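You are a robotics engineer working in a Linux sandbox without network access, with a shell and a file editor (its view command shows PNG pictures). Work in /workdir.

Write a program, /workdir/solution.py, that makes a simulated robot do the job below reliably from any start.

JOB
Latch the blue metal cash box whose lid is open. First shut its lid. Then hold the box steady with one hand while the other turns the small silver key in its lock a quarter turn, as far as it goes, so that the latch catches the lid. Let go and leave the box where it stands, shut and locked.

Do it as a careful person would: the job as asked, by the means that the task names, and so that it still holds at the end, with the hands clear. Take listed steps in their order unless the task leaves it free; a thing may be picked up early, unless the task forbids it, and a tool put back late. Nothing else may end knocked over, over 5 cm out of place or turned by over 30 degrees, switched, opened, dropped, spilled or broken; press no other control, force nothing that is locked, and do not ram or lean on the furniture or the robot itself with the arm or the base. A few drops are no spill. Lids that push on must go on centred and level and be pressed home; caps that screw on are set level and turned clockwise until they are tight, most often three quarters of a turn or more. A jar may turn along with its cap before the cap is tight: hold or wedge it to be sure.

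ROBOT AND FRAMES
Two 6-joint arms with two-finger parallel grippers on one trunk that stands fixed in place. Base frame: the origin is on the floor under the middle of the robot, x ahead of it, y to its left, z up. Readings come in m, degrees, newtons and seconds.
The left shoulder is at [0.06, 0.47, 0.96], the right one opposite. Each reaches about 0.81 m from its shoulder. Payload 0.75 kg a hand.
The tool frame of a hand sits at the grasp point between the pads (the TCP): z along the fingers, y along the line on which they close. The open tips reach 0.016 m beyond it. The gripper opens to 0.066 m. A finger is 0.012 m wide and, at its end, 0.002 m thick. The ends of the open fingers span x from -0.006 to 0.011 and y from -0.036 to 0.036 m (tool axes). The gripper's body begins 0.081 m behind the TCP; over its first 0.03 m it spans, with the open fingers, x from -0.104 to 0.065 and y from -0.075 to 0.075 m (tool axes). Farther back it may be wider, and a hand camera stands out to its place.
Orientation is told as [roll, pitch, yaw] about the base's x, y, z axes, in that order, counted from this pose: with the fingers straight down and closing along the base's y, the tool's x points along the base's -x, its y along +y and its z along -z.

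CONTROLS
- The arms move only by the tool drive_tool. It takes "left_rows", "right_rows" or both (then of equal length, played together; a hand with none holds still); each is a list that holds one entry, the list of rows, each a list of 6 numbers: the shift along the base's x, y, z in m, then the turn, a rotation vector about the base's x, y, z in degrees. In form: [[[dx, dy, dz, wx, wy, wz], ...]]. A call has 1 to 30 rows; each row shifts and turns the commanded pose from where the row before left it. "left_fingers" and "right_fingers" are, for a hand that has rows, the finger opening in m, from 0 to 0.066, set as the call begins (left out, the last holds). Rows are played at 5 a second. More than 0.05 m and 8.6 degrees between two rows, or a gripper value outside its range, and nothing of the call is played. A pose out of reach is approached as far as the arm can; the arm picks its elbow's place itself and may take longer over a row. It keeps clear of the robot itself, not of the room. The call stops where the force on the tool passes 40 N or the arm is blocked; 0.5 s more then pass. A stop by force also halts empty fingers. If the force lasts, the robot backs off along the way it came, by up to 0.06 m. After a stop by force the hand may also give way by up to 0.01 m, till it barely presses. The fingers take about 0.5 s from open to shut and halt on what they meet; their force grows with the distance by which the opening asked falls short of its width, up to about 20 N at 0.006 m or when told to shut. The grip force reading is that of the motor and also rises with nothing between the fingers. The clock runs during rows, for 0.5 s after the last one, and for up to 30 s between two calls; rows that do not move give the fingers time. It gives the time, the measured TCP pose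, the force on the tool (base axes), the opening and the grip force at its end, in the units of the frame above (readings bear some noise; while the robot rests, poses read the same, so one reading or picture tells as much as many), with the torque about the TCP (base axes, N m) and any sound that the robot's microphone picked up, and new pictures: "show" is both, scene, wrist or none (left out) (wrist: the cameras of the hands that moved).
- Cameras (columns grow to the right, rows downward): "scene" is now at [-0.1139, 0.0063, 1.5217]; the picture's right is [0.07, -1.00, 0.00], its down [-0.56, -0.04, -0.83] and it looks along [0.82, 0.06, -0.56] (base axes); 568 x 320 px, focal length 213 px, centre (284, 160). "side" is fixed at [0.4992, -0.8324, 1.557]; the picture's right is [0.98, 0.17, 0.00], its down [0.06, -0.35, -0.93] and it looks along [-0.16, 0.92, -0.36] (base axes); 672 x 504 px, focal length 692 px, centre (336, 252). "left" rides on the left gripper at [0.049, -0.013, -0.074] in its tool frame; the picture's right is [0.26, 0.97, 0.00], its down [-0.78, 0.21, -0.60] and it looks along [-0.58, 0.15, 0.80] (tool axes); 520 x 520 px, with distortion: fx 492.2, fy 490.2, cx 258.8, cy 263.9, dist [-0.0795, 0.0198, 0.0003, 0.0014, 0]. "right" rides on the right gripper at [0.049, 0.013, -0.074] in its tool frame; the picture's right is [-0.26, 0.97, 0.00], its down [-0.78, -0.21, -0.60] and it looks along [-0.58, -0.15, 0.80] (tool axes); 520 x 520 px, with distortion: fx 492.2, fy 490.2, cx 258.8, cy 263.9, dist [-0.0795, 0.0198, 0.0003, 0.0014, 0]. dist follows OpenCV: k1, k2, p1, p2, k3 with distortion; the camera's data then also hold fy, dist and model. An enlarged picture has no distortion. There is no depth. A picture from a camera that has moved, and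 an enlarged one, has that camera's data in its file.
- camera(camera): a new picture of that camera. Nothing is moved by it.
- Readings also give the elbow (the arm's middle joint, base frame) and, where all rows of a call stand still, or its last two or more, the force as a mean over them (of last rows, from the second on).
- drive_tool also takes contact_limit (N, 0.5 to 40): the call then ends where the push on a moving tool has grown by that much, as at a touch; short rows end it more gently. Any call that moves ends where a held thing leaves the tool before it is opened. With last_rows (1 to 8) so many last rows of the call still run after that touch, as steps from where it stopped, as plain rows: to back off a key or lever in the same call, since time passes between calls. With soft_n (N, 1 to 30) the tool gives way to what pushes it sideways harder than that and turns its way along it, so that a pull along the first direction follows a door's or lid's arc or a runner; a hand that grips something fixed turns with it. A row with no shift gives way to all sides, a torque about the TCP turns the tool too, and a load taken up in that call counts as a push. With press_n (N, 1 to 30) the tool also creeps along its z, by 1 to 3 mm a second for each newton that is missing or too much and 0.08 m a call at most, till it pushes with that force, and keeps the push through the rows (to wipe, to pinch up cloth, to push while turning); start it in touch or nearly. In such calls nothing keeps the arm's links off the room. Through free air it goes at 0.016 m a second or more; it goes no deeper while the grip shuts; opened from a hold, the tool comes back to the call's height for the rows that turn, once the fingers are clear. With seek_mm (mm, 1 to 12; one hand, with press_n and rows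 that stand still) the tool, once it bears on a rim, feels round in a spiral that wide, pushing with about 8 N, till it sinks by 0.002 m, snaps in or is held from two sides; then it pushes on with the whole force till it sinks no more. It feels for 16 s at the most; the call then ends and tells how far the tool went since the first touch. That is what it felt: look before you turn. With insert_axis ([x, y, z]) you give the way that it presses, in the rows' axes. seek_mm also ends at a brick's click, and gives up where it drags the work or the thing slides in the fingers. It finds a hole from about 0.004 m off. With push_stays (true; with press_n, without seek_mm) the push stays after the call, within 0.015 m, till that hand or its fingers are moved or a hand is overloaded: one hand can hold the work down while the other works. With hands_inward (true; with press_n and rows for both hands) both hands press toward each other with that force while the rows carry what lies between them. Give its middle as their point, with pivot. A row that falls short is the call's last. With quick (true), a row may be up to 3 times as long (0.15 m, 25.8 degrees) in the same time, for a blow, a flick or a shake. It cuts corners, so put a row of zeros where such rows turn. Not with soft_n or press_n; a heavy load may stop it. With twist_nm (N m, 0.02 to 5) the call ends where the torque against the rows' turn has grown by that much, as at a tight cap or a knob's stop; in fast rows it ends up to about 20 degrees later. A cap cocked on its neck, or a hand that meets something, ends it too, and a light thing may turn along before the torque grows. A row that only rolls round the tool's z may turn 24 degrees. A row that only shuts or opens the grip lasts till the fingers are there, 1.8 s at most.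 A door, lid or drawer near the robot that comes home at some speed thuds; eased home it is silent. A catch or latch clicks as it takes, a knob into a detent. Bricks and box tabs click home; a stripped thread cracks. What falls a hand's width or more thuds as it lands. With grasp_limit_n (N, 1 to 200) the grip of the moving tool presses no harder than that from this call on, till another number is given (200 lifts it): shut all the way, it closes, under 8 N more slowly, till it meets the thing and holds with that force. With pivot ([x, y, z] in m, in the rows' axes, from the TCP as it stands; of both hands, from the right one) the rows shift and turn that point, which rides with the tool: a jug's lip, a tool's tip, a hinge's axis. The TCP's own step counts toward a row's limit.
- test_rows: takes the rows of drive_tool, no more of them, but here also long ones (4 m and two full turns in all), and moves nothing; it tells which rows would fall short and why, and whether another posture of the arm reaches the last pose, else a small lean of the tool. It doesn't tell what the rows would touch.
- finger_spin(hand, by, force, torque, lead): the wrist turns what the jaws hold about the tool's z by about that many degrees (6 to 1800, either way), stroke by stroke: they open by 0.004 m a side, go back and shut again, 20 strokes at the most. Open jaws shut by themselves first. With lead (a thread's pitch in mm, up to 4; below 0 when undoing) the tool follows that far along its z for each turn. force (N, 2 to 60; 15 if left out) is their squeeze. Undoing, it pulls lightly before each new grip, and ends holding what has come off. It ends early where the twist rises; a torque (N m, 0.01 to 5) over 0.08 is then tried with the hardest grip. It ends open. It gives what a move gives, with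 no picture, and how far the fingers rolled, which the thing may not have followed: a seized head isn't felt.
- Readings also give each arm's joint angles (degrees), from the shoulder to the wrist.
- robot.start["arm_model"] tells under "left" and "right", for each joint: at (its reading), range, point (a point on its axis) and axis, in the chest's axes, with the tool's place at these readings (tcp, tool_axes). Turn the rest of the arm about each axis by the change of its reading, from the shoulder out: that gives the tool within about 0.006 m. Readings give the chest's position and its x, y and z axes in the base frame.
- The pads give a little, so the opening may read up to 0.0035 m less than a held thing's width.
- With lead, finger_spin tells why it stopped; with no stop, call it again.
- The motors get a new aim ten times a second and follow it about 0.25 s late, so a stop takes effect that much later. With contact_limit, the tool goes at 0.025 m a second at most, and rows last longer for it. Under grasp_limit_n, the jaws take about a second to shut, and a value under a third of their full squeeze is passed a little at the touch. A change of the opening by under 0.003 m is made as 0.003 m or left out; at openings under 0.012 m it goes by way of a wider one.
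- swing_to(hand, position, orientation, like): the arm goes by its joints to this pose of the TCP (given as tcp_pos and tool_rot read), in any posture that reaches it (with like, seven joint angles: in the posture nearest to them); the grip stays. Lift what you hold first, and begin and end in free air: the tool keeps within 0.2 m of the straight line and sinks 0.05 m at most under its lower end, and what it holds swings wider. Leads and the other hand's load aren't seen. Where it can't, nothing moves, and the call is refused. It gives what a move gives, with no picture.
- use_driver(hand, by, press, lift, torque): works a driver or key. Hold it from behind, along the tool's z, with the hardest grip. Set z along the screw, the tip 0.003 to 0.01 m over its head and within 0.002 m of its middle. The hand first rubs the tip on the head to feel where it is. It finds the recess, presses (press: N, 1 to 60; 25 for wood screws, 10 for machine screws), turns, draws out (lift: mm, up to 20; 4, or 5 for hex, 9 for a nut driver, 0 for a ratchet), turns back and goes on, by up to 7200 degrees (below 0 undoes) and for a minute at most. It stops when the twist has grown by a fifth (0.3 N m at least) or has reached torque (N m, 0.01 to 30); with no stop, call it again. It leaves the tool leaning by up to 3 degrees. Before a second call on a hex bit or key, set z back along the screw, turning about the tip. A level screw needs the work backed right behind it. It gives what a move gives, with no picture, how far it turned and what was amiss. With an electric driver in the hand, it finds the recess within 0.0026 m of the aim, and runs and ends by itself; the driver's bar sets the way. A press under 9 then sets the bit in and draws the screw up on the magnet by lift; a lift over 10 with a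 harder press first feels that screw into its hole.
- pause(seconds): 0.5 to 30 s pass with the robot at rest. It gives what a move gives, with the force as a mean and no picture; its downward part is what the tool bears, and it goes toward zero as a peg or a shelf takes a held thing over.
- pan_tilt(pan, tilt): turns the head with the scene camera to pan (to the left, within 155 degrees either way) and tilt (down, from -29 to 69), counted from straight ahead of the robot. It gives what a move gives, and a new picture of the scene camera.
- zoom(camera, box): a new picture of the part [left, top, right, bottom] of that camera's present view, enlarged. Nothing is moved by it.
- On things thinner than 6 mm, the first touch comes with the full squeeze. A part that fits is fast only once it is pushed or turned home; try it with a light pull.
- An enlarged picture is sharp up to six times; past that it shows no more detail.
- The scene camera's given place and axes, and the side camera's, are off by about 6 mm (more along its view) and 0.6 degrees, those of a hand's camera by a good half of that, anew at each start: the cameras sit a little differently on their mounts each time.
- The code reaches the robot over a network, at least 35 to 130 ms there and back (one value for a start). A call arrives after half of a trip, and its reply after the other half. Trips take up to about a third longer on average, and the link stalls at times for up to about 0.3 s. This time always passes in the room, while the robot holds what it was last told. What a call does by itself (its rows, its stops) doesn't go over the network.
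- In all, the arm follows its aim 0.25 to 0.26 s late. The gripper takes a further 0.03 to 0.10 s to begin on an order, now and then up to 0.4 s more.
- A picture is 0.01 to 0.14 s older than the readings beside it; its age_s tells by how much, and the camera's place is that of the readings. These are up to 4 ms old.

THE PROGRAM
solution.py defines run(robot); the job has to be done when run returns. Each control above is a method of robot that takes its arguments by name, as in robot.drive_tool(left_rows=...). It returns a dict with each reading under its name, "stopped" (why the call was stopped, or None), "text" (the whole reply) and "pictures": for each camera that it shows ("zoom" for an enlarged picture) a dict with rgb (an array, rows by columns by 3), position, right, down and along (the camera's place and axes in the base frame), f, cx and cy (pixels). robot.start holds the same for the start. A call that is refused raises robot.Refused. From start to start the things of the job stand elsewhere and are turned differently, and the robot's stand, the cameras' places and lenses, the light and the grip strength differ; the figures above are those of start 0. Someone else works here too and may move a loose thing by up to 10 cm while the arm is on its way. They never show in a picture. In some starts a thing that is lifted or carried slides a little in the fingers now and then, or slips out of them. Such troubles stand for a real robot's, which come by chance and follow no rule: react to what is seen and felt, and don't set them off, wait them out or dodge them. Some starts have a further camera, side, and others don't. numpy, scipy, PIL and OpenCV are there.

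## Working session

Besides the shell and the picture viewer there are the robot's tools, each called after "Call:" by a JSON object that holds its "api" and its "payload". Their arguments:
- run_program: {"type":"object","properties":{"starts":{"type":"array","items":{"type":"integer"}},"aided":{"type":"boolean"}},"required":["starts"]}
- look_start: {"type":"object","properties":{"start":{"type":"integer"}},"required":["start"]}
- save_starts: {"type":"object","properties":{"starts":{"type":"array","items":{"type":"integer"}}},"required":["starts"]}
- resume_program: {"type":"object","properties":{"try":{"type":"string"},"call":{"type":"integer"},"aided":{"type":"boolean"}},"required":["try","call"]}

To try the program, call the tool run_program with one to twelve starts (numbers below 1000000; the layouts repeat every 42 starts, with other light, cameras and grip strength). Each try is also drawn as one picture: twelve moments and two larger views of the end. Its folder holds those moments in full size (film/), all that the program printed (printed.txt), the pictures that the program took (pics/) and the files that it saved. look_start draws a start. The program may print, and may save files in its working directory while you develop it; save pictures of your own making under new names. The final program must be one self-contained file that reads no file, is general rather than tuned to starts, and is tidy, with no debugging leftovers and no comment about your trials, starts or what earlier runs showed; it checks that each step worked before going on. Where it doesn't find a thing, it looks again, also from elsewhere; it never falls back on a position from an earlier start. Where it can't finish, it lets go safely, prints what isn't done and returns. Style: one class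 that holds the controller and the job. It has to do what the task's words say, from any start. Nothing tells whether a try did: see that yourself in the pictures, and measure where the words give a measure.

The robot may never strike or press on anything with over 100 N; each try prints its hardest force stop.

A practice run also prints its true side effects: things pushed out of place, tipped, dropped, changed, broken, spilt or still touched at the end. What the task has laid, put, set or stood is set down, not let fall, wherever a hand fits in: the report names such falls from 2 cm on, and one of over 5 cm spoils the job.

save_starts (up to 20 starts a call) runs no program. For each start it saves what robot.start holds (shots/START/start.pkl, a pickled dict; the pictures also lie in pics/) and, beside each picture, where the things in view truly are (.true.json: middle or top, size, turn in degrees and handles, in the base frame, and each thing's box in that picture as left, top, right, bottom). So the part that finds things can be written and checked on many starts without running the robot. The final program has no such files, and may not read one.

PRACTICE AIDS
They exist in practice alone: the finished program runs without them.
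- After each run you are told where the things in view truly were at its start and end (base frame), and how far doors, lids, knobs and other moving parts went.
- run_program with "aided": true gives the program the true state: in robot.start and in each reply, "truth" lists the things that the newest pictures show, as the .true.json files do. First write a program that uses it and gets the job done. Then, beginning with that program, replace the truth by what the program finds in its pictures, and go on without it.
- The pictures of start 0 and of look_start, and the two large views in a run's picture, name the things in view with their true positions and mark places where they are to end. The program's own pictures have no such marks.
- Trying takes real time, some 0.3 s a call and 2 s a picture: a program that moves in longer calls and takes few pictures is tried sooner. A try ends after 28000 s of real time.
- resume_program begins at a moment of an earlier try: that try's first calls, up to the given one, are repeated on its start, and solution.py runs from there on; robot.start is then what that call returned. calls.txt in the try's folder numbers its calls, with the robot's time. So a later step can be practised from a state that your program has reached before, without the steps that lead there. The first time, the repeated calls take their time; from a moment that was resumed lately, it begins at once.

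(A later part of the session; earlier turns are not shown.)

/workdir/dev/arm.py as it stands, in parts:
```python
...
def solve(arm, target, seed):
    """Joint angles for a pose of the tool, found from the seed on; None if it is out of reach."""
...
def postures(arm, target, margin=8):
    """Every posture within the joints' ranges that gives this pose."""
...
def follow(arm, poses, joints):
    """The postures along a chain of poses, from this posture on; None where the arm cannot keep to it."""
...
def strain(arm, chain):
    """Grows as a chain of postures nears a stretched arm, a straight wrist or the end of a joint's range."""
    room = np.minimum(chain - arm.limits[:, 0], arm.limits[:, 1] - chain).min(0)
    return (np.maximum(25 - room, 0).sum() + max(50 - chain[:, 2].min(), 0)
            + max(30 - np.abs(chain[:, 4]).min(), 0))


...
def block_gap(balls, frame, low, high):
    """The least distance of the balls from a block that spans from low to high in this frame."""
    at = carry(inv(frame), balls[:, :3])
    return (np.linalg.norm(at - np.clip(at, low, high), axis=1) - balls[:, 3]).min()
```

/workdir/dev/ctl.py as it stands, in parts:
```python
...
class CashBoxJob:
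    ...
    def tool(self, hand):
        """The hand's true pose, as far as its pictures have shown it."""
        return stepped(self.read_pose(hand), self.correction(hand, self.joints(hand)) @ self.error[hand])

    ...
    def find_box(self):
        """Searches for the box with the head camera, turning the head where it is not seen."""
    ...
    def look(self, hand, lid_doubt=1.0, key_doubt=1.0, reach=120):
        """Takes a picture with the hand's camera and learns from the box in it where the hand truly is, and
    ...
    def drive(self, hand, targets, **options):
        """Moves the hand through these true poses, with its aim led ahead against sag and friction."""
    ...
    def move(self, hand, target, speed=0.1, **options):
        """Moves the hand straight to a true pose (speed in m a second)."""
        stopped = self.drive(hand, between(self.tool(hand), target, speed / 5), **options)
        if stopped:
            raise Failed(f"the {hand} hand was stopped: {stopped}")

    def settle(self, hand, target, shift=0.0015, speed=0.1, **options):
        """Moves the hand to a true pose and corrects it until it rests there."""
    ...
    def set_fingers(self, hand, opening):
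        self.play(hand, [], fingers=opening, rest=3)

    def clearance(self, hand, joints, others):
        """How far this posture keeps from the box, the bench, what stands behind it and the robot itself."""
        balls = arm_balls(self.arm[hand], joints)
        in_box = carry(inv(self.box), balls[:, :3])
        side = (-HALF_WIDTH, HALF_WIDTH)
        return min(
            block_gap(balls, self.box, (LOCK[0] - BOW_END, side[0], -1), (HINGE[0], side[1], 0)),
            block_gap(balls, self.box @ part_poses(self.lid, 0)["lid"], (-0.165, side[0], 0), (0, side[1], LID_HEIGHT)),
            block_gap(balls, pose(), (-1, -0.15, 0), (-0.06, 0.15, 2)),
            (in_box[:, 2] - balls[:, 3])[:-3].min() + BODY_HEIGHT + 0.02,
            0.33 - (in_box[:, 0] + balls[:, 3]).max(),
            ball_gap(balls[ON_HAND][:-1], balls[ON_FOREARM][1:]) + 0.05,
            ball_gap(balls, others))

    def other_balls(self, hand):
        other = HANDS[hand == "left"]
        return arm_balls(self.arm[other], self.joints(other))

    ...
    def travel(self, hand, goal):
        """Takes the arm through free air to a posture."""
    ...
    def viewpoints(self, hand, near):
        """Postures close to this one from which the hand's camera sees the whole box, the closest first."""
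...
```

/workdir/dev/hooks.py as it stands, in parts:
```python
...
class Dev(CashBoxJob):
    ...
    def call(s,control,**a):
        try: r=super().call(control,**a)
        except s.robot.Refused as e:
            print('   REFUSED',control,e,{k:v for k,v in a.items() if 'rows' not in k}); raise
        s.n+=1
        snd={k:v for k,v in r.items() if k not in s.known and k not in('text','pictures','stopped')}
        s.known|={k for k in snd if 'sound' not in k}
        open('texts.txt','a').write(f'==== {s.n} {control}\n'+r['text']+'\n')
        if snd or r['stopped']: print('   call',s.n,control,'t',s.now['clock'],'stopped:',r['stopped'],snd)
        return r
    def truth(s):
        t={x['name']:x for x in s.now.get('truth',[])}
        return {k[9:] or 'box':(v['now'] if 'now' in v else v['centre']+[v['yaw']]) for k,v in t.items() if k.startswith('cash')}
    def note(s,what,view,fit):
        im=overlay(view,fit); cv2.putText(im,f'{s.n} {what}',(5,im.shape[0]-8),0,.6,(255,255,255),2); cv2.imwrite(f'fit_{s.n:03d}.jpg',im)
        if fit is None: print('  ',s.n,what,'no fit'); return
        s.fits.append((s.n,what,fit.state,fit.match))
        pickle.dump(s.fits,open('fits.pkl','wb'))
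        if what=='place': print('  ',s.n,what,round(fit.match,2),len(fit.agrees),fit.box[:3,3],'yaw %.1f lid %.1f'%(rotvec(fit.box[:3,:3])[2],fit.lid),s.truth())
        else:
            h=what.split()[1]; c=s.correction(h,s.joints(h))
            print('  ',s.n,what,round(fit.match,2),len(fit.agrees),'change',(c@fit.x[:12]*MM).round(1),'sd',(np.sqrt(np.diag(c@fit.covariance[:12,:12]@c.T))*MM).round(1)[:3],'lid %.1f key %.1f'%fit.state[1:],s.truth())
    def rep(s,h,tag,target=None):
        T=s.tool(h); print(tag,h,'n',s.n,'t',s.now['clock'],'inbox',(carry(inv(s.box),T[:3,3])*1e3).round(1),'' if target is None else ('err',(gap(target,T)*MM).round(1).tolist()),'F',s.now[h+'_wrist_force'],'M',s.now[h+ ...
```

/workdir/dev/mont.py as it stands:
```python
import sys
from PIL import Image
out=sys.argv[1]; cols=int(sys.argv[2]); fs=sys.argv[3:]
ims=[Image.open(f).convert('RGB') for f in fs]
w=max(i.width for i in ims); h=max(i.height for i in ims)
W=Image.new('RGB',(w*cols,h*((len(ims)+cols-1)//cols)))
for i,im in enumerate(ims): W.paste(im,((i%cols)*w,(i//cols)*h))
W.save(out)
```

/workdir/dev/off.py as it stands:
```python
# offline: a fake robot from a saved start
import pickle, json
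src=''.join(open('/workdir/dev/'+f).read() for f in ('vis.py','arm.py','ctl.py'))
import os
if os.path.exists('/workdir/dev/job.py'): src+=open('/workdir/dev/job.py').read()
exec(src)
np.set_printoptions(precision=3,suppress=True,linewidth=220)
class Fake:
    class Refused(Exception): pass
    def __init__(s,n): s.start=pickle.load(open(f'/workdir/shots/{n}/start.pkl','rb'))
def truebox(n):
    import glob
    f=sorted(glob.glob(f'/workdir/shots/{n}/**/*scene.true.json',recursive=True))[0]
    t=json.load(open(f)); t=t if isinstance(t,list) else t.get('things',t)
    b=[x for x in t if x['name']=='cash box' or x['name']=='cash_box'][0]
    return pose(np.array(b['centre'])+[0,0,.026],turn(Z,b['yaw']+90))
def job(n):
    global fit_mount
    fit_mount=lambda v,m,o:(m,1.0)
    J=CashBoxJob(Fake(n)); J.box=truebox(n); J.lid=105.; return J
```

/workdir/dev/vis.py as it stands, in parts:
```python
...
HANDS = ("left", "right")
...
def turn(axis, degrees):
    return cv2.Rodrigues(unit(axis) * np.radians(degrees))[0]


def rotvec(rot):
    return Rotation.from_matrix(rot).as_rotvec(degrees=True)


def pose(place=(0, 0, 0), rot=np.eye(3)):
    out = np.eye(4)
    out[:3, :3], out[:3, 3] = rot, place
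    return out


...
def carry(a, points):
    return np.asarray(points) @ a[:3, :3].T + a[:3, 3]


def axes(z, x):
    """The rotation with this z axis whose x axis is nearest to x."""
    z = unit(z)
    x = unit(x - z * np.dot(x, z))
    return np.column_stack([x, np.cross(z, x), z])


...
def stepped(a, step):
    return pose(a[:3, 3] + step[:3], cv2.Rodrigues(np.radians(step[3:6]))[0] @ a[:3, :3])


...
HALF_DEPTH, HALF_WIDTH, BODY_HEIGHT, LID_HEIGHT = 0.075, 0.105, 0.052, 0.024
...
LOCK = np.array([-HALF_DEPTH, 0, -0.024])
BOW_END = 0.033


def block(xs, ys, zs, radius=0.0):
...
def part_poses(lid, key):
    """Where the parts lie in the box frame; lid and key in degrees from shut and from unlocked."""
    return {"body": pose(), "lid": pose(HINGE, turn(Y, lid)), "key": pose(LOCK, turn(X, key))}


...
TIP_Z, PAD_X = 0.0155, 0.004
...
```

Call:
{"api": "run_program", "payload": {"starts": [0], "aided": true}}

```text
start 0: the program ran to its end; ended at 38 s after 37 calls; force stops 0; side effects: none; picture: runs/010_start0/film.png
truly, at the start (base frame, m): cash box lid middle [0.574, 0.106, 1.092], turned to 105.0 degrees (shut 0.0, open 105.0); cash box middle [0.46, 0.107, 0.994], turned -90.0 degrees; cash box key middle [0.376, 0.111, 0.994], turned to 90.0 degrees (shut 0.0, open 90.0)
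truly, at the end (base frame, m): cash box lid middle [0.457, 0.106, 1.037], turned to -0.0 degrees (shut 0.0, open 105.0); cash box middle [0.46, 0.108, 0.994], turned -90.0 degrees; cash box key middle [0.376, 0.112, 0.994], turned to 90.0 degrees (shut 0.0, open 90.0); paper ream middle [0.48, 0.107, 0.944], turned 0.0 degrees
truly, parts that move: cash box lid turns from 0 (shut) to 105 (open) degrees: 105 at the start, -0 to 105 on the way, -0 at the end; cash box key turns from 0 (shut) to 90 (open) degrees: 90 at the start, 90 to 90 on the way, 90 at the end
  93.4  78.5] ('err', [-0.1, 0.3, 1.4, 0.4, -0.8, -0.3]) F [15.3, -2.8, -1.5] M [-0.17, 0.11, -0.09] w 0.0604 q [ 15.   5. 102.  70.  70.  12.]
   22 look left 0.8 212 change [-1.  -0.9  1.2  0.3 -0.1  0.1] sd [1.4 1.1 1.7] lid 27.0 key 0.0 {'lid': 21.8, 'box': [0.46, 0.108, 0.994, -90.0], 'key': 90.0}
arc 15 left n 23 t 26.7 inbox [-38.4  88.3  46.6] ('err', [0.9, 0.9, -9.0, 0.8, 1.0, -0.1]) F [17.8, -3.7, 0.1] M [-0.21, 0.27, -0.3] w 0.0604 q [ 18.   5. 104.  62.  65.   6.]
   24 look left 0.77 175 change [-0.4 -0.2 -0.3  0.  -0.2 -0.2] sd [1.6 1.1 1.7] lid 14.8 key 0.0 {'lid': 7.7, 'box': [0.46, 0.107, 0.994, -90.0], 'key': 90.0}
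arc 8 left n 25 t 29.2 inbox [-45.5  87.2  39.2] ('err', [-0.1, 0.7, -1.8, 0.3, -0.5, -0.1]) F [17.9, -2.9, -0.1] M [0.07, 0.15, -0.43] w 0.0606 q [ 19.   2. 109.  63.  58.  -3.]
   26 look left 0.88 173 change [-0.5  0.1  0.2  0.1 -0.1  0.1] sd [1.3 1.2 2. ] lid 5.0 key 0.0 {'lid': 4.0, 'box': [0.46, 0.107, 0.994, -90.0], 'key': 90.0}
low left n 27 t 30.4 inbox [-46.   88.2  40.6]  F [14.9, -7.4, -1.3] M [0.14, -0.23, 0.33] w 0.0604 q [ 19.   1. 109.  63.  58.  -4.]
   28 look left 0.89 175 change [-0.2 -0.1 -0.6  0.1 -0.1  0.1] sd [1.2 1.2 1.9] lid 4.9 key 0.0 {'lid': 4.1, 'box': [0.46, 0.107, 0.994, -90.0], 'key': 90.0}
out left n 29 t 32.0 inbox [-45.2  97.6  40.1]  F [15.5, -6.6, -2.0] M [0.04, -0.24, 0.43] w 0.0606 q [ 17.   1. 110.  63.  60.  -4.]
   30 look left 0.86 173 change [-0.1  0.  -0.5  0.1 -0.2  0. ] sd [1.2 1.1 1.8] lid 3.5 key 0.0 {'lid': 2.8, 'box': [0.46, 0.107, 0.994, -90.0], 'key': 90.0}
   call 31 drive_tool t 33.5 stopped: None {'heard': 'thud'}
out left n 31 t 33.5 inbox [-46.6 109.4  41.7]  F [15.1, -6.4, -0.5] M [0.02, -0.15, 0.45] w 0.0602 q [ 16.  -0. 110.  63.  61.  -5.]
   32 look left 0.79 171 change [-0.3  0.1 -0.2 -0.  -0.3 -0.1] sd [1.1 1.1 1.7] lid 0.8 key 0.0 {'lid': -0.0, 'box': [0.46, 0.108, 0.994, -90.0], 'key': 90.0}
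out left n 33 t 34.9 inbox [-46.9 118.   40.3]  F [15.0, -6.0, 0.3] M [0.14, -0.24, 0.41] w 0.0602 q [ 14.  -0. 111.  63.  62.  -6.]
   34 look left 0.81 184 change [-1.1  1.3 -2.4 -0.  -0.9 -0.5] sd [1.  0.7 1.3] lid -0.5 key 0.0 {'lid': -0.0, 'box': [0.46, 0.108, 0.994, -90.0], 'key': 90.0}
   36 look left 0.83 181 change [-1.6  1.7  0.5  0.   0.2  0.6] sd [1.7 1.2 1.4] lid -1.6 key 0.0 {'lid': -0.0, 'box': [0.46, 0.108, 0.994, -90.0], 'key': 90.0}
   37 place 0.95 194 [0.4666 0.1072 1.0163] yaw -0.9 lid -1.4 {'lid': -0.0, 'box': [0.46, 0.108, 0.994, -90.0], 'key': 90.0}
```

```bash
cd /workdir/runs/010_start0 && cat printed.txt | cut -c1-230; python ../../dev/mont.py /workdir/pics/z.png 4 $(ls fit_*.jpg | tail -12); grep -i -E "sound|thud|click" texts.txt
```

```text
   call 1 camera t 0.0 stopped: None {'taken': ''}
   call 2 zoom t 0.0 stopped: None {'3.05 times; it has an f, cx and cy of its own': ''}
   2 place 0.88 267 [0.4673 0.1067 1.017 ] yaw -0.6 lid 107.0 {'lid': 105.0, 'box': [0.46, 0.107, 0.994, -90.0], 'key': 90.0}
0.0 [[ -2.1277  28.2949  73.0687  91.9023  80.8682  84.305 ]
 [ 17.1      2.2983 109.3658  67.4634  57.8409  -8.3474]]
14 [-6.8231  9.3153 94.0841 87.3746 86.2038 82.7733]
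view left n 4 t 4.8 inbox [ 19.2 213.7 145.2]  F [1.7, 1.5, 6.0] M [0.07, -0.01, -0.47] w 0.066 q [-7.  9. 94. 87. 86. 82.]
   5 look left 0.89 360 change [18.8 16.1  9.3 -3.9 -0.9  1.4] sd [1.6 0.9 1.6] lid 106.0 key -0.0 {'lid': 105.0, 'box': [0.46, 0.107, 0.994, -90.0], 'key': 90.0}
   call 6 zoom t 4.8 stopped: None {'3.02 times; it has an f, cx and cy of its own': ''}
   6 place 0.87 262 [0.467  0.1067 1.0172] yaw -0.6 lid 106.7 {'lid': 105.0, 'box': [0.46, 0.107, 0.994, -90.0], 'key': 90.0}
   call 7 drive_tool t 7.3 stopped: None {"left joints allow a turn about the tool's z of": [260.0, -90.0]}
standoff left n 8 t 8.3 inbox [122.  156.5 118.4]  F [-17.8, 1.8, -2.7] M [-0.03, 0.03, -0.23] w 0.066 q [ 4. 26. 77. 89. 76. 85.]
   9 look left 0.96 218 change [ 0.2 -4.5 -1.2 -0.   0.1 -0.1] sd [1.1 0.9 0.6] lid 106.4 key 0.0 {'lid': 105.0, 'box': [0.46, 0.107, 0.994, -90.0], 'key': 90.0}
in left n 10 t 10.5 inbox [122.2 109.  119.5]  F [-19.3, 4.2, -2.6] M [0.09, 0.02, -0.48] w 0.066 q [ 9. 26. 75. 90. 71. 85.]
   11 look left 0.96 231 change [-0.5  0.1  0.8 -0.1 -0.  -0. ] sd [1.1 1.9 0.6] lid 106.3 key 0.0 {'lid': 105.0, 'box': [0.46, 0.107, 0.994, -90.0], 'key': 90.0}
   call 12 drive_tool t 12.2 stopped: None {'left_mean force': [-18.97, 3.62, -3.03], 'right_mean force': [-0.62, 0.13, -0.89]}
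arc 85 left n 13 t 14.4 inbox [ 89.1 106.5 115.4] ('err', [5.7, -0.1, -9.9, 0.4, 1.3, 0.2]) F [20.7, -1.4, -0.1] M [0.02, 0.03, -0.24] w 0.0422 q [10. 20. 86. 91. 70. 70.]
   14 look left 0.95 185 change [-0.4  0.4  0.9 -0.  -0.1 -0.1] sd [1.5 1.  2.2] lid 93.8 key -0.0 {'lid': 92.5, 'box': [0.46, 0.107, 0.994, -90.0], 'key': 90.0}
arc 70 left n 15 t 17.0 inbox [ 49.2 106.9 125.4] ('err', [-1.4, 0.4, 1.8, -0.3, -0.3, 0.3]) F [16.0, -2.7, -0.4] M [-0.02, -0.04, -0.09] w 0.042 q [10. 13. 96. 93. 69. 51.]
   16 look left 0.9 351 change [-2.7  6.   3.   0.1 -0.1  0.3] sd [1.7 1.  0.5] lid 76.1 key 0.0 {'lid': 75.1, 'box': [0.46, 0.107, 0.994, -90.0], 'key': 90.0}
arc 55 left n 17 t 19.4 inbox [ 22.2 104.9 105. ] ('err', [2.7, -1.4, -8.4, 0.5, 1.0, -0.1]) F [16.0, -4.0, -0.6] M [0.18, -0.03, 0.03] w 0.0422 q [ 12.  10. 103.  95.  69.  32.]
   18 look left 0.78 166 change [ 1.4 -5.6  0.5  0.1  0.1 -0.1] sd [1.8 1.  1.3] lid 50.7 key -0.0 {'lid': 49.6, 'box': [0.46, 0.107, 0.994, -90.0], 'key': 90.0}
arc 40 left n 19 t 21.9 inbox [ -2.2 100.8 100. ] ('err', [0.1, -0.2, -2.3, 0.6, 0.1, -0.1]) F [2.3, -1.2, -8.5] M [0.01, -0.07, 0.43] w 0.0604 q [ 12.   9. 101.  82.  73.  23.]
   20 look left 0.8 189 change [ 0.7 -1.2  0.5  0.1  0.1  0. ] sd [1.8 0.8 1.5] lid 37.4 key -0.0 {'lid': 35.3, 'box': [0.46, 0.108, 0.994, -90.0], 'key': 90.0}
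arc 25 left n 21 t 24.3 inbox [-27.   93.4  78.5] ('err', [-0.1, 0.3, 1.4, 0.4, -0.8, -0.3]) F [15.3, -2.8, -1.5] M [-0.17, 0.11, -0.09] w 0.0604 q [ 15.   5. 102.  70.  70.  12.]
   22 look left 0.8 212 change [-1.  -0.9  1.2  0.3 -0.1  0.1] sd [1.4 1.1 1.7] lid 27.0 key 0.0 {'lid': 21.8, 'box': [0.46, 0.108, 0.994, -90.0], 'key': 90.0}
arc 15 left n 23 t 26.7 inbox [-38.4  88.3  46.6] ('err', [0.9, 0.9, -9.0, 0.8, 1.0, -0.1]) F [17.8, -3.7, 0.1] M [-0.21, 0.27, -0.3] w 0.0604 q [ 18.   5. 104.  62.  65.   6.]
   24 look left 0.77 175 change [-0.4 -0.2 -0.3  0.  -0.2 -0.2] sd [1.6 1.1 1.7] lid 14.8 key 0.0 {'lid': 7.7, 'box': [0.46, 0.107, 0.994, -90.0], 'key': 90.0}
arc 8 left n 25 t 29.2 inbox [-45.5  87.2  39.2] ('err', [-0.1, 0.7, -1.8, 0.3, -0.5, -0.1]) F [17.9, -2.9, -0.1] M [0.07, 0.15, -0.43] w 0.0606 q [ 19.   2. 109.  63.  58.  -3.]
   26 look left 0.88 173 change [-0.5  0.1  0.2  0.1 -0.1  0.1] sd [1.3 1.2 2. ] lid 5.0 key 0.0 {'lid': 4.0, 'box': [0.46, 0.107, 0.994, -90.0], 'key': 90.0}
low left n 27 t 30.4 inbox [-46.   88.2  40.6]  F [14.9, -7.4, -1.3] M [0.14, -0.23, 0.33] w 0.0604 q [ 19.   1. 109.  63.  58.  -4.]
   28 look left 0.89 175 change [-0.2 -0.1 -0.6  0.1 -0.1  0.1] sd [1.2 1.2 1.9] lid 4.9 key 0.0 {'lid': 4.1, 'box': [0.46, 0.107, 0.994, -90.0], 'key': 90.0}
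out left n 29 t 32.0 inbox [-45.2  97.6  40.1]  F [15.5, -6.6, -2.0] M [0.04, -0.24, 0.43] w 0.0606 q [ 17.   1. 110.  63.  60.  -4.]
   30 look left 0.86 173 change [-0.1  0.  -0.5  0.1 -0.2  0. ] sd [1.2 1.1 1.8] lid 3.5 key 0.0 {'lid': 2.8, 'box': [0.46, 0.107, 0.994, -90.0], 'key': 90.0}
   call 31 drive_tool t 33.5 stopped: None {'heard': 'thud'}
out left n 31 t 33.5 inbox [-46.6 109.4  41.7]  F [15.1, -6.4, -0.5] M [0.02, -0.15, 0.45] w 0.0602 q [ 16.  -0. 110.  63.  61.  -5.]
   32 look left 0.79 171 change [-0.3  0.1 -0.2 -0.  -0.3 -0.1] sd [1.1 1.1 1.7] lid 0.8 key 0.0 {'lid': -0.0, 'box': [0.46, 0.108, 0.994, -90.0], 'key': 90.0}
out left n 33 t 34.9 inbox [-46.9 118.   40.3]  F [15.0, -6.0, 0.3] M [0.14, -0.24, 0.41] w 0.0602 q [ 14.  -0. 111.  63.  62.  -6.]
   34 look left 0.81 184 change [-1.1  1.3 -2.4 -0.  -0.9 -0.5] sd [1.  0.7 1.3] lid -0.5 key 0.0 {'lid': -0.0, 'box': [0.46, 0.108, 0.994, -90.0], 'key': 90.0}
   36 look left 0.83 181 change [-1.6  1.7  0.5  0.   0.2  0.6] sd [1.7 1.2 1.4] lid -1.6 key 0.0 {'lid': -0.0, 'box': [0.46, 0.108, 0.994, -90.0], 'key': 90.0}
   37 place 0.95 194 [0.4666 0.1072 1.0163] yaw -0.9 lid -1.4 {'lid': -0.0, 'box': [0.46, 0.108, 0.994, -90.0], 'key': 90.0}
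heard: thud
```

View /workdir/pics/z.png

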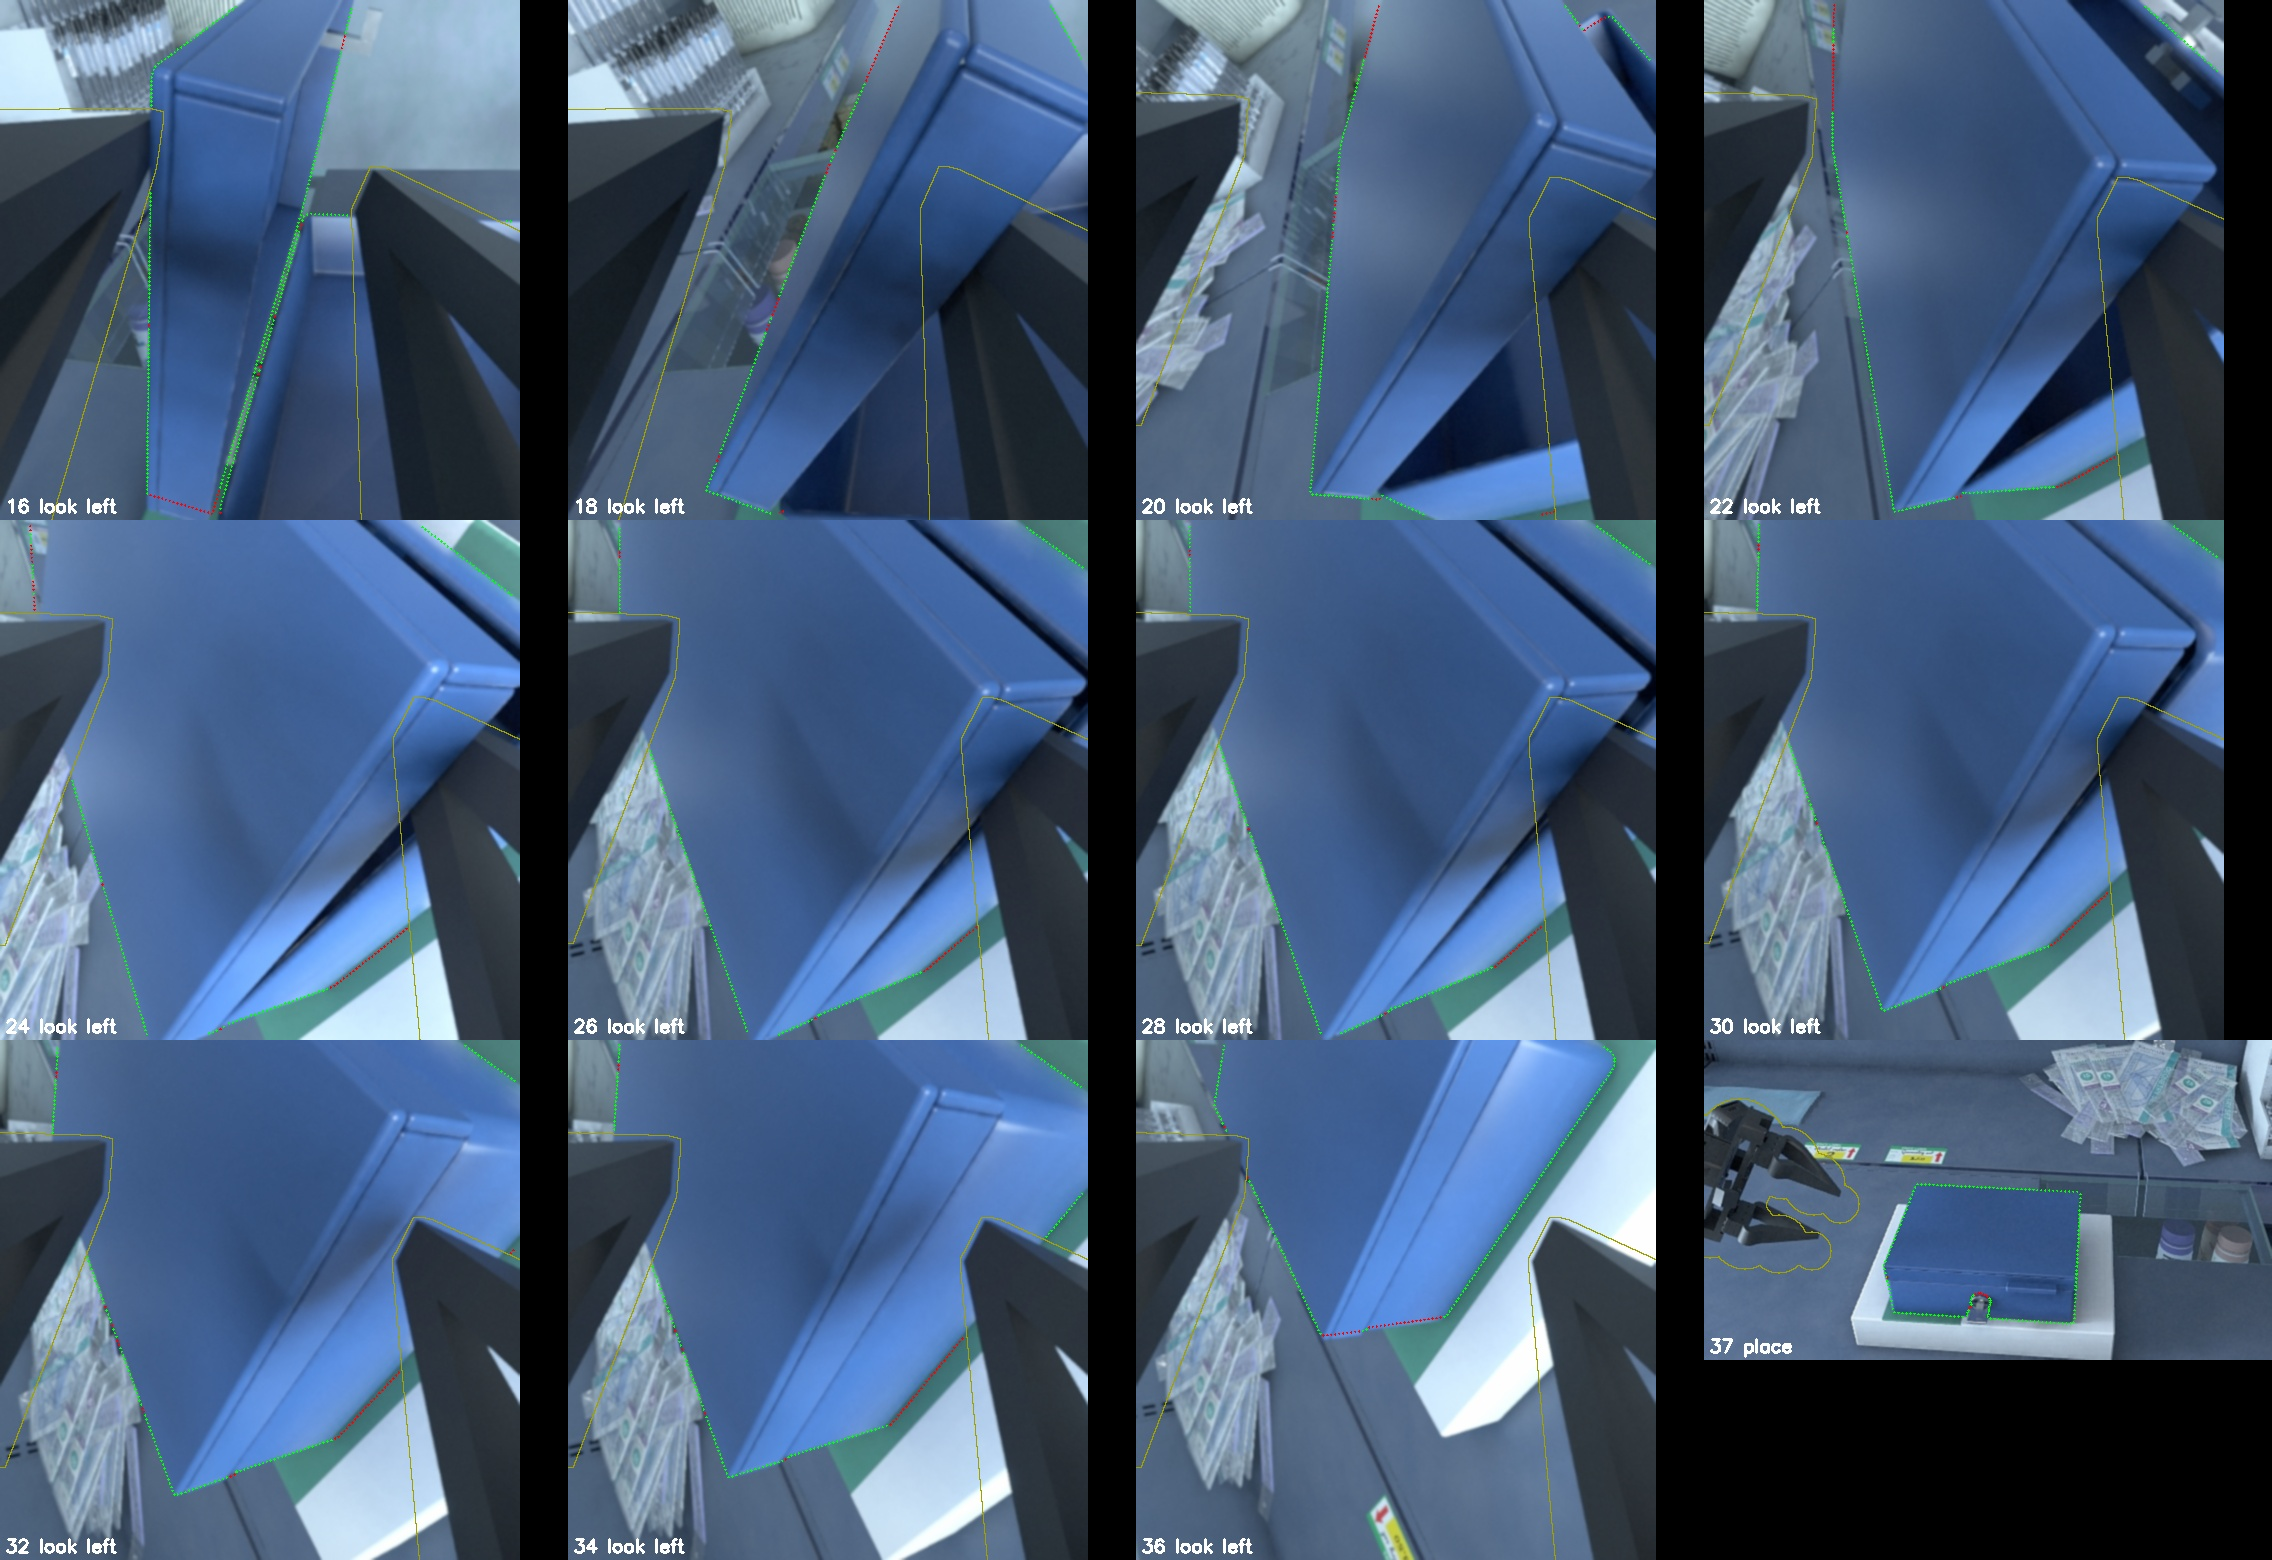

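```bash
cd /workdir/dev && tail -30 ../runs/010_start0/texts.txt | cut -c1-250 | head -5; grep -B22 -A3 "heard" ../runs/010_start0/texts.txt | cut -c1-200; cat ../runs/010_start0/calls.txt | cut -c1-150 | tail -5
cat > t9.py <<'EOF'
exec(open('off.py').read())
import time
def key_grip(tilt,back=0,roll=0,skew=0):
    rot=axes(turn(Z,skew)@turn(Y,tilt)@X,-Y)@turn(Z,roll)
    return pose(LOCK+[-.023,0,0]-rot@[.002,0,.004+back],rot)
def hold_pose(spot,heading,pitch,up,lift=0):
    rot=axes(turn(Z,heading)@turn(Y,pitch)@X,up*Z)
    return pose(np.r_[spot,LID_HEIGHT+lift]-rot@[PAD_X,0,TIP_Z],rot)
for n in range(42):
    J=job(n); J.lid=0
    out=f'{n:2d} {J.box[:2,3]} {rotvec(J.box[:3,:3])[2]:4.0f} '
    for h in HANDS:
        arm=J.arm[h]
        path=[J.box@key_grip(8,b) for b in (.05,.02,0)]+[J.box@key_grip(8,0,r) for r in (30,60,100)]
        cs=[c for q in postures(arm,path[0]) for c in [follow(arm,path,q)] if c is not None]
        cs.sort(key=lambda c:strain(arm,c))
        out+=f' | {h[0]} '+(f'{strain(arm,cs[0]):3.0f} {cs[0][2].round()} clr {min(J.clearance(h,q,J.other_balls(h)) for q in cs[0][:1]):.3f}' if cs else '---'.ljust(52))
    print(out)
EOF
python t9.py
```

```text
chest axes: [[1.0, 0.0, 0.0], [0.0, 1.0, 0.0], [0.0, 0.0, 1.0]]
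head pan, tilt: [3.9, 34.2]
==== 34 camera
taken
==== 35 drive_tool
==== 31 drive_tool
clock: 33.5
left_tcp_pos: [0.4063, 0.2119, 1.0473]
left_tool_rot: [-56.9, 1.3, 7.4]
left_wrist_force: [15.1, -6.4, -0.5]
left_moment: [0.02, -0.15, 0.45]
left_gripper_width: 0.0602
left_grip_force: 0.1
left_joint angles: [15.7, -0.2, 0.0, 110.4, 62.6, 60.9, -4.8]
left_elbow: [0.116, 0.454, 1.26]
right_tcp_pos: [0.3006, -0.4696, 1.1587]
right_tool_rot: [0.2, 0.4, -0.1]
right_wrist_force: [0.0, 0.2, -0.2]
right_moment: [0.0, -0.01, -0.02]
right_gripper_width: 0.066
right_grip_force: 0.0
right_joint angles: [-0.1, -19.2, 0.0, 90.6, 0.2, 109.0, 0.0]
right_elbow: [0.018, -0.47, 1.263]
left joints allow a turn about the tool's z of: [170.0, -180.0]
chest position: [-0.0001, -0.0, 0.96]
chest axes: [[1.0, 0.0, 0.0], [0.0, 1.0, 0.0], [0.0, 0.0, 1.0]]
head pan, tilt: [3.9, 34.2]
heard: thud
==== 32 camera
taken
==== 33 drive_tool
33 34.9 s drive_tool
34 35.0 s camera
35 37.1 s drive_tool
36 37.2 s camera
37 37.5 s zoom
 0 [0.46  0.107]    0  | l   0 [ 74.  19. 114.  86. -73.  42.] clr -0.013 | r  29 [ 80.  60.  36. -83.  79.   5.] clr -0.013
 1 [0.46  0.067]    0  | l   0 [ 76.  24. 104.  88. -74.  37.] clr -0.013 | r   3 [ 79.  48.  60. -85.  78.  17.] clr -0.013
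 2 [ 0.578 -0.002]  -45  | l   0 [ 40.  22. 107.  -9. -32.  97.] clr -0.013 | r ---                                                 
 3 [0.41  0.134]    0  | l   4 [ 81.  13. 122.  90. -78.  45.] clr -0.013 | r ---                                                 
 4 [ 0.51  -0.145]    0  | l ---                                                  | r   0 [  65.   17.  117. -102.   67.   44.] clr -0.013
 5 [ 0.549 -0.15 ]    0  | l ---                                                  | r   0 [  60.   18.  114. -105.   62.   44.] clr -0.013
 6 [ 0.515 -0.065]  -45  | l   0 [ 53.  23. 106.  15. -32.  79.] clr -0.013 | r ---                                                 
 7 [ 0.406 -0.05 ]    0  | l   7 [ 85.  42.  71.  95. -82.  23.] clr -0.013 | r   0 [ 84.  26. 101. -87.  80.  36.] clr -0.013
 8 [0.46  0.141]    0  | l   0 [ 73.  14. 121.  83. -72.  45.] clr -0.013 | r ---                                                 
 9 [0.46  0.065]    0  | l   0 [ 76.  24. 103.  88. -74.  37.] clr -0.013 | r   3 [ 79.  48.  61. -86.  78.  17.] clr -0.013
10 [0.41  0.108]    0  | l   5 [ 82.  17. 116.  90. -79.  43.] clr -0.013 | r  22 [ 85.  58.  41. -83.  84.   8.] clr -0.013
11 [ 0.576 -0.011]  -45  | l   0 [ 41.  23. 106.  -7. -31.  96.] clr -0.013 | r ---                                                 
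12 [ 0.41 -0.06]    0  | l   7 [ 85.  44.  68.  95. -82.  21.] clr -0.013 | r   0 [ 83.  24. 103. -88.  80.  37.] clr -0.013
13 [0.46  0.068]    0  | l   0 [ 76.  24. 104.  88. -74.  37.] clr -0.013 | r   3 [ 80.  48.  59. -85.  78.  16.] clr -0.013
14 [ 0.51  -0.081]    0  | l  11 [ 75.  53.  49.  95. -73.  11.] clr -0.013 | r   0 [ 69.  25. 102. -96.  69.  37.] clr -0.013
15 [ 0.557 -0.15 ]    0  | l ---                                                  | r   0 [  59.   19.  113. -106.   61.   44.] clr -0.013
16 [0.46 0.11]    0  | l   0 [ 74.  18. 114.  85. -73.  42.] clr -0.013 | r  33 [ 80.  61.  34. -83.  80.   4.] clr -0.013
17 [ 0.46  -0.055]    0  | l   2 [ 79.  44.  67.  94. -77.  20.] clr -0.013 | r   0 [ 76.  27. 100. -91.  74.  35.] clr -0.013
18 [0.41  0.052]    0  | l   5 [ 83.  25. 102.  92. -80.  37.] clr -0.013 | r   0 [ 85.  43.  69. -85.  82.  21.] clr -0.013
19 [ 0.612 -0.039]  -45  | l   5 [ 41.  30.  94.  -9. -26.  98.] clr -0.013 | r ---                                                 
20 [ 0.46  -0.058]    0  | l   2 [ 79.  45.  65.  94. -77.  19.] clr -0.013 | r   0 [ 76.  26. 101. -92.  74.  36.] clr -0.013
21 [0.46  0.096]    0  | l   0 [ 75.  20. 111.  86. -73.  40.] clr -0.013 | r  16 [ 80.  56.  45. -84.  79.   9.] clr -0.013
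22 [ 0.495 -0.1  ]    0  | l  27 [ 77.  58.  40.  96. -76.   6.] clr -0.013 | r   0 [ 70.  22. 108. -97.  70.  40.] clr -0.013
23 [0.46 0.15]    0  | l   0 [ 72.  13. 123.  83. -72.  46.] clr -0.013 | r ---                                                 
24 [0.41  0.074]    0  | l   5 [ 83.  22. 108.  92. -79.  39.] clr -0.013 | r   3 [ 85.  48.  60. -84.  83.  17.] clr -0.013
25 [ 0.535 -0.05 ]    0  | l   3 [ 71.  48.  61.  92. -70.  16.] clr -0.013 | r   0 [ 67.  31.  92. -96.  67.  32.] clr -0.013
26 [ 0.56  -0.109]    0  | l ---                                                  | r   0 [  61.   24.  104. -102.   62.   39.] clr -0.013
27 [0.46  0.159]    0  | l   0 [ 72.  12. 125.  82. -72.  46.] clr -0.013 | r ---                                                 
28 [0.51  0.145]    0  | l   0 [ 65.  16. 118.  78. -67.  45.] clr -0.013 | r ---                                                 
29 [0.41  0.087]    0  | l   5 [ 82.  20. 111.  91. -79.  40.] clr -0.013 | r   6 [ 85.  51.  53. -84.  83.  14.] clr -0.013
30 [0.46  0.069]    0  | l   0 [ 76.  24. 104.  88. -74.  38.] clr -0.013 | r   3 [ 80.  48.  59. -85.  78.  16.] clr -0.013
31 [ 0.645 -0.076]  -45  | l  12 [ 42.  38.  78. -11. -19. 100.] clr -0.013 | r ---                                                 
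32 [0.485 0.   ]    0  | l   0 [ 75.  35.  84.  90. -73.  28.] clr -0.013 | r   0 [ 75.  36.  82. -90.  73.  27.] clr -0.013
33 [0.46  0.134]    0  | l   0 [ 73.  15. 120.  84. -72.  44.] clr -0.013 | r ---                                                 
34 [0.41  0.099]    0  | l   5 [ 82.  18. 114.  91. -79.  42.] clr -0.013 | r  13 [ 85.  55.  47. -83.  84.  11.] clr -0.013
35 [ 0.464 -0.05 ]    0  | l   1 [ 79.  44.  68.  93. -76.  21.] clr -0.013 | r   0 [ 76.  27.  98. -91.  74.  35.] clr -0.013
36 [0.46  0.086]    0  | l   0 [ 75.  21. 109.  87. -74.  39.] clr -0.013 | r   8 [ 80.  53.  50. -84.  78.  12.] clr -0.013
37 [0.507 0.15 ]    0  | l   0 [ 65.  15. 119.  78. -67.  45.] clr -0.013 | r ---                                                 
38 [0.46 0.07]    0  | l   0 [ 76.  24. 105.  88. -74.  38.] clr -0.013 | r   4 [ 80.  49.  58. -85.  78.  16.] clr -0.013
39 [0.498 0.15 ]    0  | l   0 [ 66.  15. 120.  79. -68.  45.] clr -0.013 | r ---                                                 
40 [ 0.464 -0.05 ]    0  | l   1 [ 79.  44.  68.  93. -76.  21.] clr -0.013 | r   0 [ 76.  27.  98. -91.  74.  35.] clr -0.013
41 [ 0.464 -0.05 ]    0  | l   1 [ 79.  44.  68.  93. -76.  21.] clr -0.013 | r   0 [ 76.  27.  98. -91.  74.  35.] clr -0.013
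```

```bash
cd /workdir/dev && python - <<'EOF'
s=open('ctl.py').read()
s=s.replace("""            (in_box[:, 2] - balls[:, 3])[:-3].min() + BODY_HEIGHT + 0.02,
""","""            block_gap(balls, self.box, (-0.09, -0.16, -1), (0.14, 0.16, -BODY_HEIGHT)),
            (in_box[:, 2] - balls[:, 3])[:-3].min() - BENCH,
""")
open('ctl.py','w').write(s)
s=open('vis.py').read()
s=s.replace("BOW_END = 0.033\n","BOW_END = 0.033\nBENCH = -0.1  # the box stands on a ream of paper\n")
open('vis.py','w').write(s)
s=open('hooks.py').read()
s=s.replace("""        snd={k:v for k,v in r.items() if k not in s.known and k not in('text','pictures','stopped')}
        s.known|={k for k in snd if 'sound' not in k}
""","""        snd={k:v for k,v in r.items() if k not in s.known and k not in('text','pictures','stopped','taken') and 'times;' not in k and 'allow a turn' not in k and 'mean force' not in k}
""")
s=s.replace("""    def truth(s):""","""    def save(s,name,**extra):
        d={k:v for k,v in s.__dict__.items() if k!='robot'}; d['n']=s.n; d.update(extra); pickle.dump(d,open(name+'.pkl','wb')); print('SAVED',name,'call',s.n)
    @classmethod
    def load(c,robot,path):
        s=c.__new__(c); s.__dict__.update(pickle.load(open(path,'rb'))); s.robot=robot; return s
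    def truth(s):""")
s=s.replace("s.fits.append((s.n,what,fit.state,fit.match))","s.fits.append(dict(n=s.n,what=what,state=fit.state,match=fit.match,truth=s.truth(),f=view.f,centre=view.centre,rgb=view.rgb.astype(np.float16),hidden=view.hidden))")
s=s.replace("        pickle.dump(s.fits,open('fits.pkl','wb'))\n","        pickle.dump(s.fits.pop(),open(f'fit_{s.n:03d}.pkl','wb'))\n")
open('hooks.py','w').write(s)
EOF
cat > e5.py <<'EOF'
def lid_grip(side,angle,depth,skew,opening,pitch=0,radial=.128):
    lid=part_poses(angle,0)['lid']
    rot=axes(turn(Z,side*skew)@lid[:3,:3]@turn(X,side*pitch)@(-side*Y),-lid[:3,0])
    inner=-np.sign(rot[:,1]@lid[:3,2])*opening/2
    return pose(carry(lid,[-radial,side*(HALF_WIDTH-depth),-depth*np.tan(np.radians(pitch))])-rot@[PAD_X,inner,TIP_Z],rot)
def key_grip(tilt,back=0,roll=0,skew=0):
    rot=axes(turn(Z,skew)@turn(Y,tilt)@X,-Y)@turn(Z,roll)
    return pose(LOCK+[-.023,0,0]-rot@[.002,0,.004+back],rot)
def hold_pose(spot,heading,pitch,up,lift=0):
    rot=axes(turn(Z,heading)@turn(Y,pitch)@X,up*Z)
    return pose(np.r_[spot,LID_HEIGHT+lift]-rot@[PAD_X,0,TIP_Z],rot)
def best(J,h,paths):
    arm=J.arm[h]
    return min([(strain(arm,c),k,i,c) for k,path in enumerate(paths) for i,q in enumerate(postures(arm,path[0])) for c in [follow(arm,path,q)] if c is not None])
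def lid(J):
    h='left' if J.box[1,3]>0 else 'right'; side=1 if h=='left' else -1
    G=lambda a,d,o=.066,p=0:J.box@lid_grip(side,a,d,12,o,p)
    P=lambda a:np.interp(a,[15,55],[30,0])
    b=best(J,h,[[G(96,-.06)]+[G(a,.018,.05,P(a)) for a in range(95,0,-10)]])
    J.travel(h,J.viewpoints(h,b[3][0])[0]); J.look(h)
    J.settle(h,G(J.lid-9.5,-.03),shift=.003); J.look(h)
    J.settle(h,G(J.lid-9.5,.018),speed=.04,shift=.003); J.look(h)
    J.set_fingers(h,.042)
    a0=J.lid-5
    for a in (75,45,25,10):
        o=.042 if a>40 else .06
        J.drive(h,[G(b,.018,o,P(b)) for b in np.linspace(a0,a,13)[1:]],fingers=o); a0=a; J.lid=a; J.look(h,lid_doubt=6)
    J.settle(h,G(8,.015,.06,30),speed=.02); J.look(h,lid_doubt=3)
    T=J.tool(h)
    J.move(h,stepped(T,np.r_[J.box[:3,1]*side*.03,0,0,0]),speed=.015)
    J.move(h,stepped(T,np.r_[J.box[:3,1]*side*.09+[0,0,.04],0,0,0]),speed=.06); J.lid=0; J.look(h,lid_doubt=.1)
    return h
def run(robot):
    J=Dev(robot); J.find_box(); h=lid(J); o=HANDS[h=='left']; side=1 if o=='left' else -1
    K=lambda back=0,roll=0:J.box@key_grip(8,back,roll)
    b=best(J,h,[[K(.06),K(.03),K()]+[K(0,r) for r in (30,60,100)]]); print(b[0],b[3][0])
    up=stepped(K(.07),[0,0,.05,0,0,0]); q=solve(J.arm[h],up,b[3][0]); print(J.clearance(h,q,J.other_balls(h)))
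    J.travel(h,q); J.rep(h,'keyview'); J.look(h,.1,.1)
    J.settle(h,K(.06),shift=.002); J.rep(h,'K60'); J.look(h,.1,.1)
    J.settle(h,K(.035),shift=.002); J.rep(h,'K35'); J.look(h,.1,.1)
    opts=[([-.02,side*.05],hd,p,u) for hd in range(-side*30,-side*100,-side*15) for p in (60,50,40) for u in (1,-1)]
    b=best(J,o,[[J.box@hold_pose(*a,lift=l) for l in (.08,.04,0,-.03)] for a in opts]); a=opts[b[1]]; print(b[0],a,b[3][0])
    J.travel(o,b[3][0]); J.rep(o,'above'); J.look(o,.1,.1)
    J.settle(o,J.box@hold_pose(*a,lift=.03),shift=.003); J.look(o,.1,.1)
    J.set_fingers(o,0.0)
    J.settle(o,J.box@hold_pose(*a,lift=.006),shift=.002); J.rep(o,'near',J.box@hold_pose(*a))
    J.save('s1',a=a,h=h,o=o)
    for i in range(3):
        r=J.call('drive_tool',**{o+'_rows':[[[0]*6]*10]},press_n=8,insert_axis=[0,0,-1],push_stays=True); J.rep(o,'press',J.box@hold_pose(*a)); print(r['text'][-400:] if i==0 else J.now.get(o+'_mean force'))
    J.call('pause',seconds=2); J.rep(o,'rest',J.box@hold_pose(*a)); J.look(h,.1,.1)
    J.set_fingers(h,.03)
    J.settle(h,K(.02),shift=.001); J.rep(h,'K20',K(.02)); J.look(h,.1,.1)
    J.rep(o,'rest',J.box@hold_pose(*a))
    J.save('s2',a=a,h=h,o=o)
EOF
cat vis.py arm.py ctl.py hooks.py e5.py > ../solution.py
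```

```text
(no output)
```

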